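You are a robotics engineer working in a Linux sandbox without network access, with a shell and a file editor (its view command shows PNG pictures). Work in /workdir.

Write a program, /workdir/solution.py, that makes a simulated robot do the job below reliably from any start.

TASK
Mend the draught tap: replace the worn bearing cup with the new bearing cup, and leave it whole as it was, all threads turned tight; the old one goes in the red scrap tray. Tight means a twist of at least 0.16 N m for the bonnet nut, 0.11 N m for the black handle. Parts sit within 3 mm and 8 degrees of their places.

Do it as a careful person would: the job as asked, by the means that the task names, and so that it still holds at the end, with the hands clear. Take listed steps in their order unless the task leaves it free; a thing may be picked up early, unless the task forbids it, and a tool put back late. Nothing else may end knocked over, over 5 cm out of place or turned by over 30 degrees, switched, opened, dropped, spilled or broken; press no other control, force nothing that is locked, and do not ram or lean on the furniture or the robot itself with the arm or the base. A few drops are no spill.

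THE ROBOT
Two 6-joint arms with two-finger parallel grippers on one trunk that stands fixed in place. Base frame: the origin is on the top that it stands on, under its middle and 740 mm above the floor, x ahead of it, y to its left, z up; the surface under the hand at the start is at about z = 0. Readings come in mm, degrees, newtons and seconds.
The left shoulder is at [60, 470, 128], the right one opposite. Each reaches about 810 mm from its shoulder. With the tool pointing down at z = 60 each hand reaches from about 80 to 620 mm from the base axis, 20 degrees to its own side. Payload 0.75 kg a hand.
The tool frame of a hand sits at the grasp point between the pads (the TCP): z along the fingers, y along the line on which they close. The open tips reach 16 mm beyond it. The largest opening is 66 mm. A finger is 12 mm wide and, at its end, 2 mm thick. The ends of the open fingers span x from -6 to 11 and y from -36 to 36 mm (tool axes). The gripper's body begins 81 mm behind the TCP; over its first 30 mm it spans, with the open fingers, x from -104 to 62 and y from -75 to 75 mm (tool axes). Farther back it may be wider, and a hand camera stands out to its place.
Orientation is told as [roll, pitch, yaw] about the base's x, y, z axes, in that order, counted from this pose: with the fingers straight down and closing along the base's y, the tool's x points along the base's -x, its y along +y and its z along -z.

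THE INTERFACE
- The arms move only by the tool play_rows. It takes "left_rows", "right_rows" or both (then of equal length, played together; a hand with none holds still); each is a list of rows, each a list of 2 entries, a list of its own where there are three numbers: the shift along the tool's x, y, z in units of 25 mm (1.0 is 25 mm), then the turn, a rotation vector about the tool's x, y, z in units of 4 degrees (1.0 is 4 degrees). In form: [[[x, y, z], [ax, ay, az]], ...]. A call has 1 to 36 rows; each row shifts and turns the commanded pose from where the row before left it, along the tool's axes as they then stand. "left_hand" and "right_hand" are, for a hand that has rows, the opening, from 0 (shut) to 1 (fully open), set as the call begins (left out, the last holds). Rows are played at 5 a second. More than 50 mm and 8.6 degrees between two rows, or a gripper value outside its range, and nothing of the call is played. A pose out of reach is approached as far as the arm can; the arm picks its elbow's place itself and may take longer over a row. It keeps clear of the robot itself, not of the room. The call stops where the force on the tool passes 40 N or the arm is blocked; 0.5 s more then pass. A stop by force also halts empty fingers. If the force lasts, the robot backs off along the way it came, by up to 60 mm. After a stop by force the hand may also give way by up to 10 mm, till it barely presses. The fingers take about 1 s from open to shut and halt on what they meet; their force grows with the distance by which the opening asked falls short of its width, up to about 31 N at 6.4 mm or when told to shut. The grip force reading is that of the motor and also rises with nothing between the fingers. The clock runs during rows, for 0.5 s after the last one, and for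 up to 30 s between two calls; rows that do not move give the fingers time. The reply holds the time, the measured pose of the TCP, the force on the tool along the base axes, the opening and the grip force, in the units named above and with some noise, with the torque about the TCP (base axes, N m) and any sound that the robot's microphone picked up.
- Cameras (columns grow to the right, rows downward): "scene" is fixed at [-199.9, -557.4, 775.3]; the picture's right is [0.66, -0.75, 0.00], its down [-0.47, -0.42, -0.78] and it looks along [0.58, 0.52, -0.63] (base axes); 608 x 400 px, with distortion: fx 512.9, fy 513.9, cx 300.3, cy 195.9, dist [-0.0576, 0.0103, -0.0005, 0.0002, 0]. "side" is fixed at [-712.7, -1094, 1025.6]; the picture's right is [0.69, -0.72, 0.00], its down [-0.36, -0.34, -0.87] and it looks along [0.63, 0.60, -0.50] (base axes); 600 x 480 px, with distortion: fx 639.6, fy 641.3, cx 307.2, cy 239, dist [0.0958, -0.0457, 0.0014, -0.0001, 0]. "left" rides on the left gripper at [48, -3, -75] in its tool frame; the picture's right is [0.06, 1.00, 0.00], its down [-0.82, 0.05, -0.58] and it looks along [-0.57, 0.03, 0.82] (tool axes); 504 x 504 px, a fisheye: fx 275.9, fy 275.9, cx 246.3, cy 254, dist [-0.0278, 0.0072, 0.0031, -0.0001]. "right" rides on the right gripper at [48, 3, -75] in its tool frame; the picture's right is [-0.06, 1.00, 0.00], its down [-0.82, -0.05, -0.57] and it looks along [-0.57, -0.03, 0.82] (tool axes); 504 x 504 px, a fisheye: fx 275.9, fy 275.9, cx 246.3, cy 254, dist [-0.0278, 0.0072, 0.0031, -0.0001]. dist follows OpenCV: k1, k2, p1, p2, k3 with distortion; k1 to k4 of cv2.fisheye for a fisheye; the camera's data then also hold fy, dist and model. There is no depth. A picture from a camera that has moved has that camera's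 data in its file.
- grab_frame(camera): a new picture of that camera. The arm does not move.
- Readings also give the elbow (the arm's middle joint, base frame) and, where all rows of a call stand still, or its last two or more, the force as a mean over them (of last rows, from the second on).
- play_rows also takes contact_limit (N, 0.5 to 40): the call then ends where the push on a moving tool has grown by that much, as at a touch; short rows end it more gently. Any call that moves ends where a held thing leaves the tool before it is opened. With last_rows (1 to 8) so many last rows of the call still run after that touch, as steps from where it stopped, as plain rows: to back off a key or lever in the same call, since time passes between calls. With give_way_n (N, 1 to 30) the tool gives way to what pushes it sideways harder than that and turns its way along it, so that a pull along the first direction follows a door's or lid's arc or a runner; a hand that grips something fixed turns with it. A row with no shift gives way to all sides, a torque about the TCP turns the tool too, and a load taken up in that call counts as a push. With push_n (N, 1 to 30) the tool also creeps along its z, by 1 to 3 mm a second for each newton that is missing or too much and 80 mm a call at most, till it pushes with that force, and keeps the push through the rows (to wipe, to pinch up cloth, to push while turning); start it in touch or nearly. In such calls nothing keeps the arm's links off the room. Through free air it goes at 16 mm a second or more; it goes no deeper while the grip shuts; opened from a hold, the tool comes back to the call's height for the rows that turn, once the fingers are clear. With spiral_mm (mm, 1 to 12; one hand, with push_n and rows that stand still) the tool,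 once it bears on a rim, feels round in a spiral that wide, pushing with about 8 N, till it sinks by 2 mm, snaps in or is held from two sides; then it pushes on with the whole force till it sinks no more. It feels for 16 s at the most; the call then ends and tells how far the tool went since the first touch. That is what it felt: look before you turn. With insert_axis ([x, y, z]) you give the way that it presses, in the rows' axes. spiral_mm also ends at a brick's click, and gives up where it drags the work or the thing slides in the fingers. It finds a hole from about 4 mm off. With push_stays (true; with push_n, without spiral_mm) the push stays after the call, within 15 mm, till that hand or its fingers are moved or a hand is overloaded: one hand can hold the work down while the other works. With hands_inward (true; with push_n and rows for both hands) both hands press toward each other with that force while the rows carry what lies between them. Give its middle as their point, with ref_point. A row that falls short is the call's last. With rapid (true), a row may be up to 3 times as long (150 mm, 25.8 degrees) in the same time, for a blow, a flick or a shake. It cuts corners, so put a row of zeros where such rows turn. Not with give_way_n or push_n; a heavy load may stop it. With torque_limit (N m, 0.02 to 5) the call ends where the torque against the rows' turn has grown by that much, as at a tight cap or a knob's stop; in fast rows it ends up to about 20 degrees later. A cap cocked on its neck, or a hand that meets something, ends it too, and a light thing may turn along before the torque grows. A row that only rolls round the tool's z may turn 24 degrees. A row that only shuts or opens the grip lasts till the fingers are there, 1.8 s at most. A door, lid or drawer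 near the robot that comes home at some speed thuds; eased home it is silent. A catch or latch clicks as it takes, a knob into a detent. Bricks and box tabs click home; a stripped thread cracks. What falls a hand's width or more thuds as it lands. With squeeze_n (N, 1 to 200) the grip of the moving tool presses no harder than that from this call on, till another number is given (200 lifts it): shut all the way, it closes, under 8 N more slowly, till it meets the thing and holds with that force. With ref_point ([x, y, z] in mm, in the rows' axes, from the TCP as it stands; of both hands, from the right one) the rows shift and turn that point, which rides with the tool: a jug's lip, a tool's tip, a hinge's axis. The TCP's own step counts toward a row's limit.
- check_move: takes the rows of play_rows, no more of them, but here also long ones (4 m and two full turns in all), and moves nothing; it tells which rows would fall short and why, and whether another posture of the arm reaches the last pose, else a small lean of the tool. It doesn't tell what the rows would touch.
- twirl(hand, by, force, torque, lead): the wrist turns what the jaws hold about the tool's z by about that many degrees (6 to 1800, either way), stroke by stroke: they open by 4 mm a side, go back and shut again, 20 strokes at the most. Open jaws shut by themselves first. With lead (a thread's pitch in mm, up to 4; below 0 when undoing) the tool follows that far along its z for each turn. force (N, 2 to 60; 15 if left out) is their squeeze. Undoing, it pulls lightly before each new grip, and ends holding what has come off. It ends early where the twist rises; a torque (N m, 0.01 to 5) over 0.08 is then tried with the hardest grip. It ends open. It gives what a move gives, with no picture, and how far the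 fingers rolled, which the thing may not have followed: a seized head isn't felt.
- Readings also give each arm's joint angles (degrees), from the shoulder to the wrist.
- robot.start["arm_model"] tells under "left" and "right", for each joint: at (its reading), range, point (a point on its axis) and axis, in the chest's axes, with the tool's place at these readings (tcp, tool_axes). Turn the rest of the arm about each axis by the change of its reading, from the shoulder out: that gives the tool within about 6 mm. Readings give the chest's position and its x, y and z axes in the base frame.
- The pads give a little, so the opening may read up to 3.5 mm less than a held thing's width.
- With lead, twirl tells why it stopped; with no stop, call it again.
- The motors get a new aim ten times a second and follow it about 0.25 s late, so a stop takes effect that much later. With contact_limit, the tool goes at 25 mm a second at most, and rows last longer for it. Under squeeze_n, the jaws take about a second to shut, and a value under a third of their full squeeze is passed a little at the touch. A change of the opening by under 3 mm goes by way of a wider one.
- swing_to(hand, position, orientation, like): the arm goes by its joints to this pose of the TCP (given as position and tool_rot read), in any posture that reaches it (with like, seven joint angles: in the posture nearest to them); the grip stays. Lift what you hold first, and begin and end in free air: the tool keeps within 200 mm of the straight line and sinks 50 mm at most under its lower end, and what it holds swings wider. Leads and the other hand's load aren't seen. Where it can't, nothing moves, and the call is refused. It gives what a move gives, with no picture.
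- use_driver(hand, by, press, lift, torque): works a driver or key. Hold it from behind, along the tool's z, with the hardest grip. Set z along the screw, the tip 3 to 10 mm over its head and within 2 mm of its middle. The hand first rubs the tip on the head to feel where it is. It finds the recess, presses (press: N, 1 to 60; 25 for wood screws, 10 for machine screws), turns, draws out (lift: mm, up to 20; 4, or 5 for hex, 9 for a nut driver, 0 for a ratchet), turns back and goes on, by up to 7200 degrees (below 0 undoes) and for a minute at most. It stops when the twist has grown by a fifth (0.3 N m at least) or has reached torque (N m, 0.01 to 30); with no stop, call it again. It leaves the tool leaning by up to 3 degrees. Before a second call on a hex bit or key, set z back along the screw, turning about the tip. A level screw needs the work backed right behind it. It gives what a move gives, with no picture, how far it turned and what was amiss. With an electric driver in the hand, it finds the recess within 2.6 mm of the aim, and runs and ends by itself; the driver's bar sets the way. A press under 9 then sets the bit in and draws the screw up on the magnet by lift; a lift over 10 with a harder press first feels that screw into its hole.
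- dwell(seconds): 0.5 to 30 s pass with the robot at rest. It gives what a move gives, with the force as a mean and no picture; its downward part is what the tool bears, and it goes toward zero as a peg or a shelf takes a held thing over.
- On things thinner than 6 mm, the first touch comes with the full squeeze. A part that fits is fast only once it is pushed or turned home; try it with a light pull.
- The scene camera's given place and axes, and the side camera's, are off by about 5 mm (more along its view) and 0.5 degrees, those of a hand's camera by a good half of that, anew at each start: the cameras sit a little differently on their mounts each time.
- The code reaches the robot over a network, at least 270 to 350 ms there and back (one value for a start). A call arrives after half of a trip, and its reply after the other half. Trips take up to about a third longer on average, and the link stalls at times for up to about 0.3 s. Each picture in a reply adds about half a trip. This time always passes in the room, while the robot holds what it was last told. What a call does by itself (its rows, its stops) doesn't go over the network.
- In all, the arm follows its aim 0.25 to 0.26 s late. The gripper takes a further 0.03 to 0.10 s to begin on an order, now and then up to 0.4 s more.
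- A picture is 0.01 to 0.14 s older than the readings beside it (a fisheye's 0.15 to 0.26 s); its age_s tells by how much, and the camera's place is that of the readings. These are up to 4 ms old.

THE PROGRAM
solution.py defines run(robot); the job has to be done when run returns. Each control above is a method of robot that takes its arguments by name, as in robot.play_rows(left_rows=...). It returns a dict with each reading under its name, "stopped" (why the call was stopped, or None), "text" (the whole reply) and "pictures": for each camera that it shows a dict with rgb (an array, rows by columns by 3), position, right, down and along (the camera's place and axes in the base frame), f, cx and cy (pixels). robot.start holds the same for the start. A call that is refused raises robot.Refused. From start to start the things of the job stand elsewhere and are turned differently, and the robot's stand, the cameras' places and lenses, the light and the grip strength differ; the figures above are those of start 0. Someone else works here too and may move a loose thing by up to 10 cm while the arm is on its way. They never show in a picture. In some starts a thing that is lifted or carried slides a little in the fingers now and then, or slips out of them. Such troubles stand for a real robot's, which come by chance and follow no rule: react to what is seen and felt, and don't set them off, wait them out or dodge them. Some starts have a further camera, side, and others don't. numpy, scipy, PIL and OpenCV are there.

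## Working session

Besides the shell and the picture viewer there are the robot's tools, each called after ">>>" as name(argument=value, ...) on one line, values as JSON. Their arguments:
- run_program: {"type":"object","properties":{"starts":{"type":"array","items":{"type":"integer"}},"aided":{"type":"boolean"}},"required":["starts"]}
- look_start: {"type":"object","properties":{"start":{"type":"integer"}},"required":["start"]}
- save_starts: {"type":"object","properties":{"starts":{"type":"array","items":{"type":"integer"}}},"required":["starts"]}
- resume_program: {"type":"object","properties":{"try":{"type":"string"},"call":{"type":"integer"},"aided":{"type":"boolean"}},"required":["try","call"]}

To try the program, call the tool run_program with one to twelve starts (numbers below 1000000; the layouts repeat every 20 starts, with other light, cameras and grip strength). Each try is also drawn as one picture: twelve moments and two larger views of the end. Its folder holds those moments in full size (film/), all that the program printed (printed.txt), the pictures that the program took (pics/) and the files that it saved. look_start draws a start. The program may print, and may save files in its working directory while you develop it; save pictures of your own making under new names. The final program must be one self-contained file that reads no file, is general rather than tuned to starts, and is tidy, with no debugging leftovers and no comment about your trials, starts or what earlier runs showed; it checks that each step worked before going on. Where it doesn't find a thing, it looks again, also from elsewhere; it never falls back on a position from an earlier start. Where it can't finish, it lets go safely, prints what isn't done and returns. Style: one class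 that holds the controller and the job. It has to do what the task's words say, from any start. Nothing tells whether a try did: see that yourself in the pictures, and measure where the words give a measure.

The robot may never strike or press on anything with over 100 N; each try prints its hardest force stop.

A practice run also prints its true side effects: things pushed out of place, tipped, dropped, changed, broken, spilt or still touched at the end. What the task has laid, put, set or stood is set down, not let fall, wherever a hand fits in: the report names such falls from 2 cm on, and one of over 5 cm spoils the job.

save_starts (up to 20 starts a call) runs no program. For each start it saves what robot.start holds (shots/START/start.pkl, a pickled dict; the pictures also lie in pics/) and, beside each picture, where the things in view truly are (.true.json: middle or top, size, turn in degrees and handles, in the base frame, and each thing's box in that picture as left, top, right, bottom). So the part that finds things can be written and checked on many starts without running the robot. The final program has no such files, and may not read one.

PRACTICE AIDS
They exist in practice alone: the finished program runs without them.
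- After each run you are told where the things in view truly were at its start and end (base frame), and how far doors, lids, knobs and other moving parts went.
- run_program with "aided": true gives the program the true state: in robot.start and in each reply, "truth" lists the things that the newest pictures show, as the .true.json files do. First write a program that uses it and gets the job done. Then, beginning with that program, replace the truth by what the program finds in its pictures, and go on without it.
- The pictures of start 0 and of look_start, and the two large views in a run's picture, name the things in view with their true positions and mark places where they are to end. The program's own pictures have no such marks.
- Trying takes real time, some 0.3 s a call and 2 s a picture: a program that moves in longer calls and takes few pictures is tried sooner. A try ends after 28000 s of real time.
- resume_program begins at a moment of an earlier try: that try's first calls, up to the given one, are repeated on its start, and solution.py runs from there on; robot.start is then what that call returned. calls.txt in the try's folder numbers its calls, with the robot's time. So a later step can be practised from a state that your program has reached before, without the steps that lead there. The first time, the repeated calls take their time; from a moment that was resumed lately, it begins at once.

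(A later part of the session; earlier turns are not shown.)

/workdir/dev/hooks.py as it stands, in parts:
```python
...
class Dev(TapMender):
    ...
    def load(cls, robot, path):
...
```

```bash
cd /workdir; wc -l src/*; ls dev/src_old; grep -n "^def \|^class " src/10_geom.py src/25_parts.py | head -60; tail -12 src/25_parts.py; grep -n "stopped\|\[[0-9]* t=" runs/01[2-8]_start0/printed.txt | cut -c1-420 | head -24
```

```text
   72 src/00_head.py
  236 src/10_geom.py
  249 src/20_cam.py
  129 src/25_parts.py
  102 src/30_arm.py
  788 total
00_head.py
10_geom.py
20_cam.py
25_parts.py
30_arm.py
src/10_geom.py:4:def rotation(vector):
src/10_geom.py:8:def rotvec(matrix):
src/10_geom.py:12:def frame(axes=np.eye(3), origin=(0, 0, 0)):
src/10_geom.py:18:def nudged(pose, change):
src/10_geom.py:23:def shifted(pose, shift):
src/10_geom.py:27:def difference(pose, other):
src/10_geom.py:32:def apply(pose, points):
src/10_geom.py:36:def unit(vectors):
src/10_geom.py:40:def level_distance(points, other):
src/10_geom.py:44:def shortfall(value, wanted):
src/10_geom.py:48:def square_up(matrix):
src/10_geom.py:53:def upright(point, yaw):
src/10_geom.py:58:def jacobian(function, x, steps):
src/10_geom.py:63:def robust_fit(residuals, x, steps, mean, information, scale, rounds=5):
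src/10_geom.py:73:def rectangle(x0, x1, y0, y1, z, spacing):
src/10_geom.py:87:def make_arm(start, hand):
src/10_geom.py:104:def forward(arm, joints):
src/10_geom.py:115:def inverse(arm, pose, guess):
src/10_geom.py:129:def joint_errors(arm, joints, errors):
src/10_geom.py:139:def base_pose(arm, errors):
src/10_geom.py:143:def true_tool(arm, joints, errors):
src/10_geom.py:147:def true_camera(arm, joints, errors):
src/10_geom.py:151:def joints_for(arm, pose, guess):
src/10_geom.py:157:def learn(arm, slope, prior, change, posterior):
src/10_geom.py:167:def shoulder(arm):
src/10_geom.py:171:def lean_of(pose):
src/10_geom.py:175:def within_reach(arm, pose, pivot=None):
src/10_geom.py:187:def posture(arm, pose):
src/10_geom.py:202:def rows_needed(start, end, pace):
src/10_geom.py:207:def line(start, end, pace):
src/10_geom.py:213:def joint_line(arm, start, end, pace):
src/10_geom.py:220:def shrinking_spiral(arm, aim, rows=14):
src/10_geom.py:228:def gripper_points(opening):
src/25_parts.py:4:def circle(radius, height, angles):
src/25_parts.py:8:def has_tint(colour, tint):
src/25_parts.py:14:def tinted(view, part):
src/25_parts.py:25:def share(view, mask, points):
src/25_parts.py:31:def rim_points(part, pose, eye):
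src/25_parts.py:43:def fit_part(view, part, pose, spread, trials, shown=None):
src/25_parts.py:70:def fit_upright(view, part, foot, reach, rise=0.3):
src/25_parts.py:79:def fit_held(view, part, expected):
src/25_parts.py:88:def face_ring(part):
src/25_parts.py:92:def spot_part(view, part, near, reach):
src/25_parts.py:114:def find_part(view, part, near, reach):
src/25_parts.py:124:def tray_cells(view):
        foot, support = fit_upright(view, part, guess * [1, 1, 0], 6)
        if support > best[0] and share(view, mask, foot + face_ring(part)) > 0.55:
            best = (support, foot)
    return best[1]


def tray_cells(view):
    """The cells of the chart that the red tray covers in this picture, and how deep inside it each one lies."""
    red = ndimage.binary_closing(has_tint(view.colour, RED), iterations=3)
    cells = share(view, red, CHART[:, :, None] + np.outer([2, 14, 26], UP)) > 0.9
    return CELL * ndimage.distance_transform_edt(ndimage.binary_fill_holes(cells))

runs/012_start0/printed.txt:3:  [206 t=411.1] play_rows {'contact_limit': 6} | left joints allow a turn about the tool's z of: [230.0, -110.0] stopped in row 16 (left hand): the force on the tool changed by as much as was asked; the commanded pose now lies on the row's line, as far along as the tool got
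runs/012_start0/printed.txt:13:  [228 t=458.2] play_rows {'contact_limit': 6} | left joints allow a turn about the tool's z of: [230.0, -110.0] stopped in row 13 (left hand): the force on the tool changed by as much as was asked; the commanded pose now lies on the row's line, as far along as the tool got
runs/012_start0/printed.txt:23:  [249 t=500.5] play_rows {'contact_limit': 6} | left joints allow a turn about the tool's z of: [230.0, -110.0] stopped in row 6 (left hand): the force on the tool changed by as much as was asked; the commanded pose now lies on the row's line, as far along as the tool got
runs/013_start0/printed.txt:7:  [280 t=556.6] play_rows {'contact_limit': 6} | left joints allow a turn about the tool's z of: [230.0, -110.0] stopped in row 17 (left hand): the force on the tool changed by as much as was asked; the commanded pose now lies on the row's line, as far along as the tool got
runs/013_start0/printed.txt:17:  [290 t=577.9] play_rows {'torque_limit': 0.15} | left joints allow a turn about the tool's z of: [10.0, -340.0]
runs/013_start0/printed.txt:22:  [295 t=595.1] play_rows {'torque_limit': 0.15} | left joints allow a turn about the tool's z of: [10.0, -340.0]
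runs/013_start0/printed.txt:27:  [300 t=608.8] play_rows {'torque_limit': 0.15} | left joints allow a turn about the tool's z of: [120.0, -220.0] stopped in row 23 (left hand): the torque grew by the amount asked; the commanded pose is now the measured one
runs/017_start0/printed.txt:3:  [308 t=627.9] play_rows {'torque_limit': 0.08} | left joints allow a turn about the tool's z of: [10.0, -340.0]
runs/017_start0/printed.txt:6:  [313 t=643.8] play_rows {'torque_limit': 0.08} | left joints allow a turn about the tool's z of: [10.0, -340.0]
runs/017_start0/printed.txt:9:  [318 t=661.8] play_rows {'torque_limit': 0.08} | left joints allow a turn about the tool's z of: [10.0, -340.0]
runs/017_start0/printed.txt:12:  [323 t=671.4] play_rows {'torque_limit': 0.08} | left joints allow a turn about the tool's z of: [250.0, -90.0] stopped in row 8 (left hand): the torque grew by the amount asked; the commanded pose is now the measured one
runs/017_start0/printed.txt:29:  [368 t=748.4] play_rows {'contact_limit': 6} | left joints allow a turn about the tool's z of: [230.0, -110.0] stopped in row 10 (left hand): the force on the tool changed by as much as was asked; the commanded pose now lies on the row's line, as far along as the tool got
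runs/017_start0/printed.txt:40:  [392 t=802.8] play_rows {'contact_limit': 6} | left joints allow a turn about the tool's z of: [230.0, -110.0] stopped in row 6 (left hand): the force on the tool changed by as much as was asked; the commanded pose now lies on the row's line, as far along as the tool got
runs/017_start0/printed.txt:44:  [395 t=809.9] play_rows {'torque_limit': 0.08} | left joints allow a turn about the tool's z of: [10.0, -340.0]
runs/017_start0/printed.txt:47:  [400 t=825.0] play_rows {'torque_limit': 0.08} | left joints allow a turn about the tool's z of: [10.0, -340.0]
runs/017_start0/printed.txt:50:  [405 t=840.7] play_rows {'torque_limit': 0.08} | left joints allow a turn about the tool's z of: [10.0, -340.0]
runs/017_start0/printed.txt:53:  [410 t=856.2] play_rows {'torque_limit': 0.08} | left joints allow a turn about the tool's z of: [10.0, -340.0]
runs/017_start0/printed.txt:56:  [415 t=869.0] play_rows {'torque_limit': 0.08} | left joints allow a turn about the tool's z of: [90.0, -250.0] stopped in row 22 (left hand): the torque grew by the amount asked; the commanded pose is now the measured one
```

```bash
cd /workdir; grep -h "settle\|lower" runs/0{05,08,09,10,11,12,17}_start0/printed.txt | cut -c1-200 | head -30; cd dev; python3 - <<'E'
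import pickle,numpy as np
for S in (0,1,3,5,9,12):
    st=pickle.load(open(f'/workdir/shots/{S}/start.pkl','rb'))
    print(S,st['left_position'],st['left_tool_rot'],st['right_position'],st['right_tool_rot'],st['arm_model']['left']['at'],st['left_joint angles'],st['arm_model']['left']['tcp'])
print(st['text'][:1500])
E
```

```text
  settle [  0.    0.5 142.5] n=2 miss [-0.58 -0.17  0.29  0.01  0.42  0.18] droop [-1.19 -0.75  0.33  2.31  0.74  7.85]
  settle [  0.   0. 150.] n=3 miss [ 0.03  0.05  0.19 -0.09 -0.45  0.31] droop [-0.76 -0.91 -0.03  0.13 -0.8   6.49]
  settle [  0.   0. 118.] n=4 miss [ 0.03  0.05 -0.1  -0.69  0.86  0.21] droop [-0.61 -0.76 -0.02  1.15  1.14  5.62]
  settle [  0.   0. 150.] n=1 miss [ 0.34  0.17  0.03 -0.09 -0.96 -1.82] droop [-0.38 -0.64  0.    1.06  0.19  3.8 ]
  settle [  0.   0. 130.] n=1 miss [ 0.14  0.16 -0.06 -0.71  0.31  0.28] droop [-0.28 -0.53 -0.04  0.35  0.49  4.08]
  settle [  0.   0. 127.] n=1 miss [ 0.23  0.26 -0.16 -0.03 -0.29 -0.22] droop [-0.12 -0.35 -0.15  0.32  0.2   3.87]
  settle [  0.    0.  177.2] n=2 miss [ 0.06 -0.15 -0.09 -0.09  0.29 -0.15] droop [-0.25 -0.57 -0.    0.04  0.77  4.77]
  settle [  0.    1.5 177.2] n=4 miss [-0.32 -0.38 -0.29  0.7  -1.11  1.64] droop [-0.32 -0.66 -0.17 -0.47 -0.68  4.64]
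  settle [  0.    2.5 177.2] n=3 miss [-0.05  0.04  0.11  0.21  0.19 -0.05] droop [-0.43 -0.64  0.07  0.16  0.59  3.58]
  settle [  2.5   0.  177.2] n=2 miss [-0.05  0.04 -0.29  0.13 -0.41  0.42] droop [-0.29 -0.57  0.02  0.71  0.37  2.12]
  settle [  0.   0. 150.] n=2 miss [-0.16  0.04  0.22 -0.24 -1.18  0.67] droop [-0.91 -0.82  0.32  2.24 -1.59  6.95]
  settle [  0.    0.  121.5] n=2 miss [-0.26  0.03 -0.47  0.14  0.08  0.67] droop [-1.07 -0.76  0.08  1.71 -1.94  6.38]
  settle [  0.    0.  187.9] n=2 miss [ 0.22  0.26  0.02 -0.23  0.18 -0.15] droop [-1.08 -0.76  0.09  1.15 -1.07  6.18]
  settle [  0.    1.  187.9] n=4 miss [-0.35 -0.18  0.3   0.37 -0.2   0.46] droop [-0.64 -0.53  0.21 -0.37  1.33  2.71]
  settle [  0.    2.  187.9] n=4 miss [ 0.04  0.05  0.21  0.17 -0.5  -1.55] droop [-0.67 -0.61  0.17 -0.19  1.34  2.52]
  settle [  1.    0.  187.9] n=1 miss [ 0.04  0.05  0.21 -0.12  0.09 -0.46] droop [-0.64 -0.57  0.32 -0.31  1.43  2.06]
  settle [  2.    0.  187.9] n=4 miss [ 0.14 -0.04  0.41 -0.6  -0.08 -0.86] droop [-0.67 -0.58 -0.07 -0.11  0.5   1.11]
  settle [ -2.    0.  187.9] n=1 miss [-0.18  0.05 -0.09 -0.06  0.19  0.16] droop [-0.79 -0.55 -0.13 -0.16  0.69  1.27]
  settle [  0.    0.  197.9] n=3 miss [ 0.33  0.17 -0.09 -0.42 -0.    0.27] droop [-0.25 -0.25  0.18 -0.44 -0.94  3.8 ]
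  lower [  0.    0.  177.9] miss [-0.06  0.04 -0.19 -0.44 -0.43  2.17] drag [ 0.16  0.19 -0.05 -2.06  0.45 -2.67]
  settle [-106.  108.   38.] n=2 miss [ 0.18 -0.05 -0.12  0.07  0.31  0.13] droop [ 0.05 -0.1  -0.06  1.39  0.37 -2.64]
  lower [-106.  108.   18.] miss [ 0.26  0.26 -0.21 -0.11 -0.55 -0.96] drag [ 0.46  0.39 -0.17 -4.09  2.31 -4.85]
  settle [  0.    0.  190.9] n=4 miss [ 0.05 -0.04  0.21  0.48  0.98 -0.33] droop [-0.43 -0.48  0.1   0.21  0.89  0.64]
  lower [  0.    0.  170.9] miss [-0.14 -0.26  0.21  1.36  0.15 -0.03] drag [ 0.23  0.22 -0.05 -1.74  0.89 -0.51]
  settle [-112.   75.   44.] n=2 miss [-0.08  0.07 -0.03  0.46 -0.01  0.71] droop [-0.35 -0.01 -0.01  0.13 -1.03  0.35]
  lower [-112.   75.   24.] miss [ 0.35 -0.2  -0.02  1.49  1.03 -0.09] drag [ 0.65  0.48 -0.06 -2.09  2.89 -6.13]
  settle [  0.    0.  196.1] n=3 miss [ 0.15 -0.15  0.01 -0.07 -0.03 -0.2 ] droop [-0.31 -0.35 -0.06 -0.08 -0.23  1.96]
  lower [  0.    0.  176.1] miss [-0.25 -0.08 -0.09 -0.39 -0.26 -3.1 ] drag [ 0.3   0.27 -0.09 -1.83 -0.07 -1.57]
  settle [  0.   0. 120.] n=4 miss [-0.32 -0.14 -0.09  0.13  0.26 -0.38] droop [-0.4  -0.27 -0.31  0.29 -0.77 -0.19]
  settle [-191.   99.   39.] n=4 miss [ 0.01  0.09  0.18  0.48 -0.04  0.31] droop [ 0.2   0.52 -1.12  1.33  3.48 -0.16]
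0 [290.3, 203.7, 298.7] [0.8, 0.7, -0.1] [276.5, -82.4, 297.4] [-1.1, 0.6, 0.5] [49.16, 1.0, 0.0, 75.22, 0.01, 104.89, 48.98] [49.2, 1.0, 0.0, 75.2, 0.0, 104.9, 49.0] [290.4, 203.5, 170.7]
1 [284.7, 53.7, 296.9] [1.2, 0.6, -0.3] [260.9, -123.6, 298.0] [-1.0, 0.6, 0.4] [61.65, 35.95, 0.0, 21.65, 0.01, 123.72, 61.31] [61.7, 36.0, 0.0, 21.6, 0.0, 123.7, 61.3] [284.7, 53.7, 169.0]
3 [396.7, 468.4, 290.8] [0.1, 1.1, 0.1] [297.7, -189.8, 299.0] [-0.8, 0.7, 0.3] [0.29, -2.42, 0.0, 80.86, -0.08, 102.75, 0.28] [0.3, -2.4, 0.0, 80.9, -0.1, 102.7, 0.3] [396.7, 468.5, 162.7]
5 [281.2, 69.0, 297.0] [1.1, 0.6, -0.3] [294.9, -195.4, 321.2] [-0.9, 0.8, 0.2] [61.1, 27.8, 0.0, 36.31, 0.04, 117.21, 60.76] [61.1, 27.8, 0.0, 36.3, 0.0, 117.2, 60.8] [281.3, 69.1, 168.9]
9 [300.1, 470.1, 324.1] [0.1, 0.9, -0.2] [289.7, -203.9, 320.6] [-0.9, 0.8, 0.3] [0.06, -19.08, 0.0, 91.06, -0.07, 109.0, -0.18] [0.1, -19.1, 0.0, 91.1, -0.1, 109.0, -0.2] [300.2, 470.0, 196.1]
12 [300.1, 471.1, 324.1] [0.0, 0.8, 0.0] [290.7, -202.9, 298.7] [-1.0, 0.7, 0.2] [-0.24, -19.11, 0.0, 91.06, -0.03, 108.92, -0.35] [-0.2, -19.1, 0.0, 91.1, 0.0, 108.9, -0.4] [300.3, 471.1, 196.2]
t: 0.0
left_position: [300.1, 471.1, 324.1]
left_tool_rot: [0.0, 0.8, 0.0]
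left_force: [0.6, -0.5, -0.4]
left_torque: [-0.01, -0.02, 0.01]
left_opening: 66.0
left_finger_force: 0.0
left_joint angles: [-0.2, -19.1, 0.0, 91.1, 0.0, 108.9, -0.4]
left_elbow: [17.1, 469.3, 428.0]
right_position: [290.7, -202.9, 298.7]
right_tool_rot: [-1.0, 0.7, 0.2]
right_force: [-0.9, 0.3, -0.7]
right_torque: [0.03, -0.04, 0.0]
right_opening: 65.8
right_finger_force: 0.1
right_joint angles: [49.2, 1.2, 0.0, 75.1, -0.1, 105.0, 49.0]
right_elbow: [102.7, -422.1, 427.0]
chest position: [0.0, 0.1, 128.1]
chest axes: [[1.0, 0.0004, 0.0], [-0.0004, 1.0, 0.0], [0.0, 0.0, 1.0]]
```

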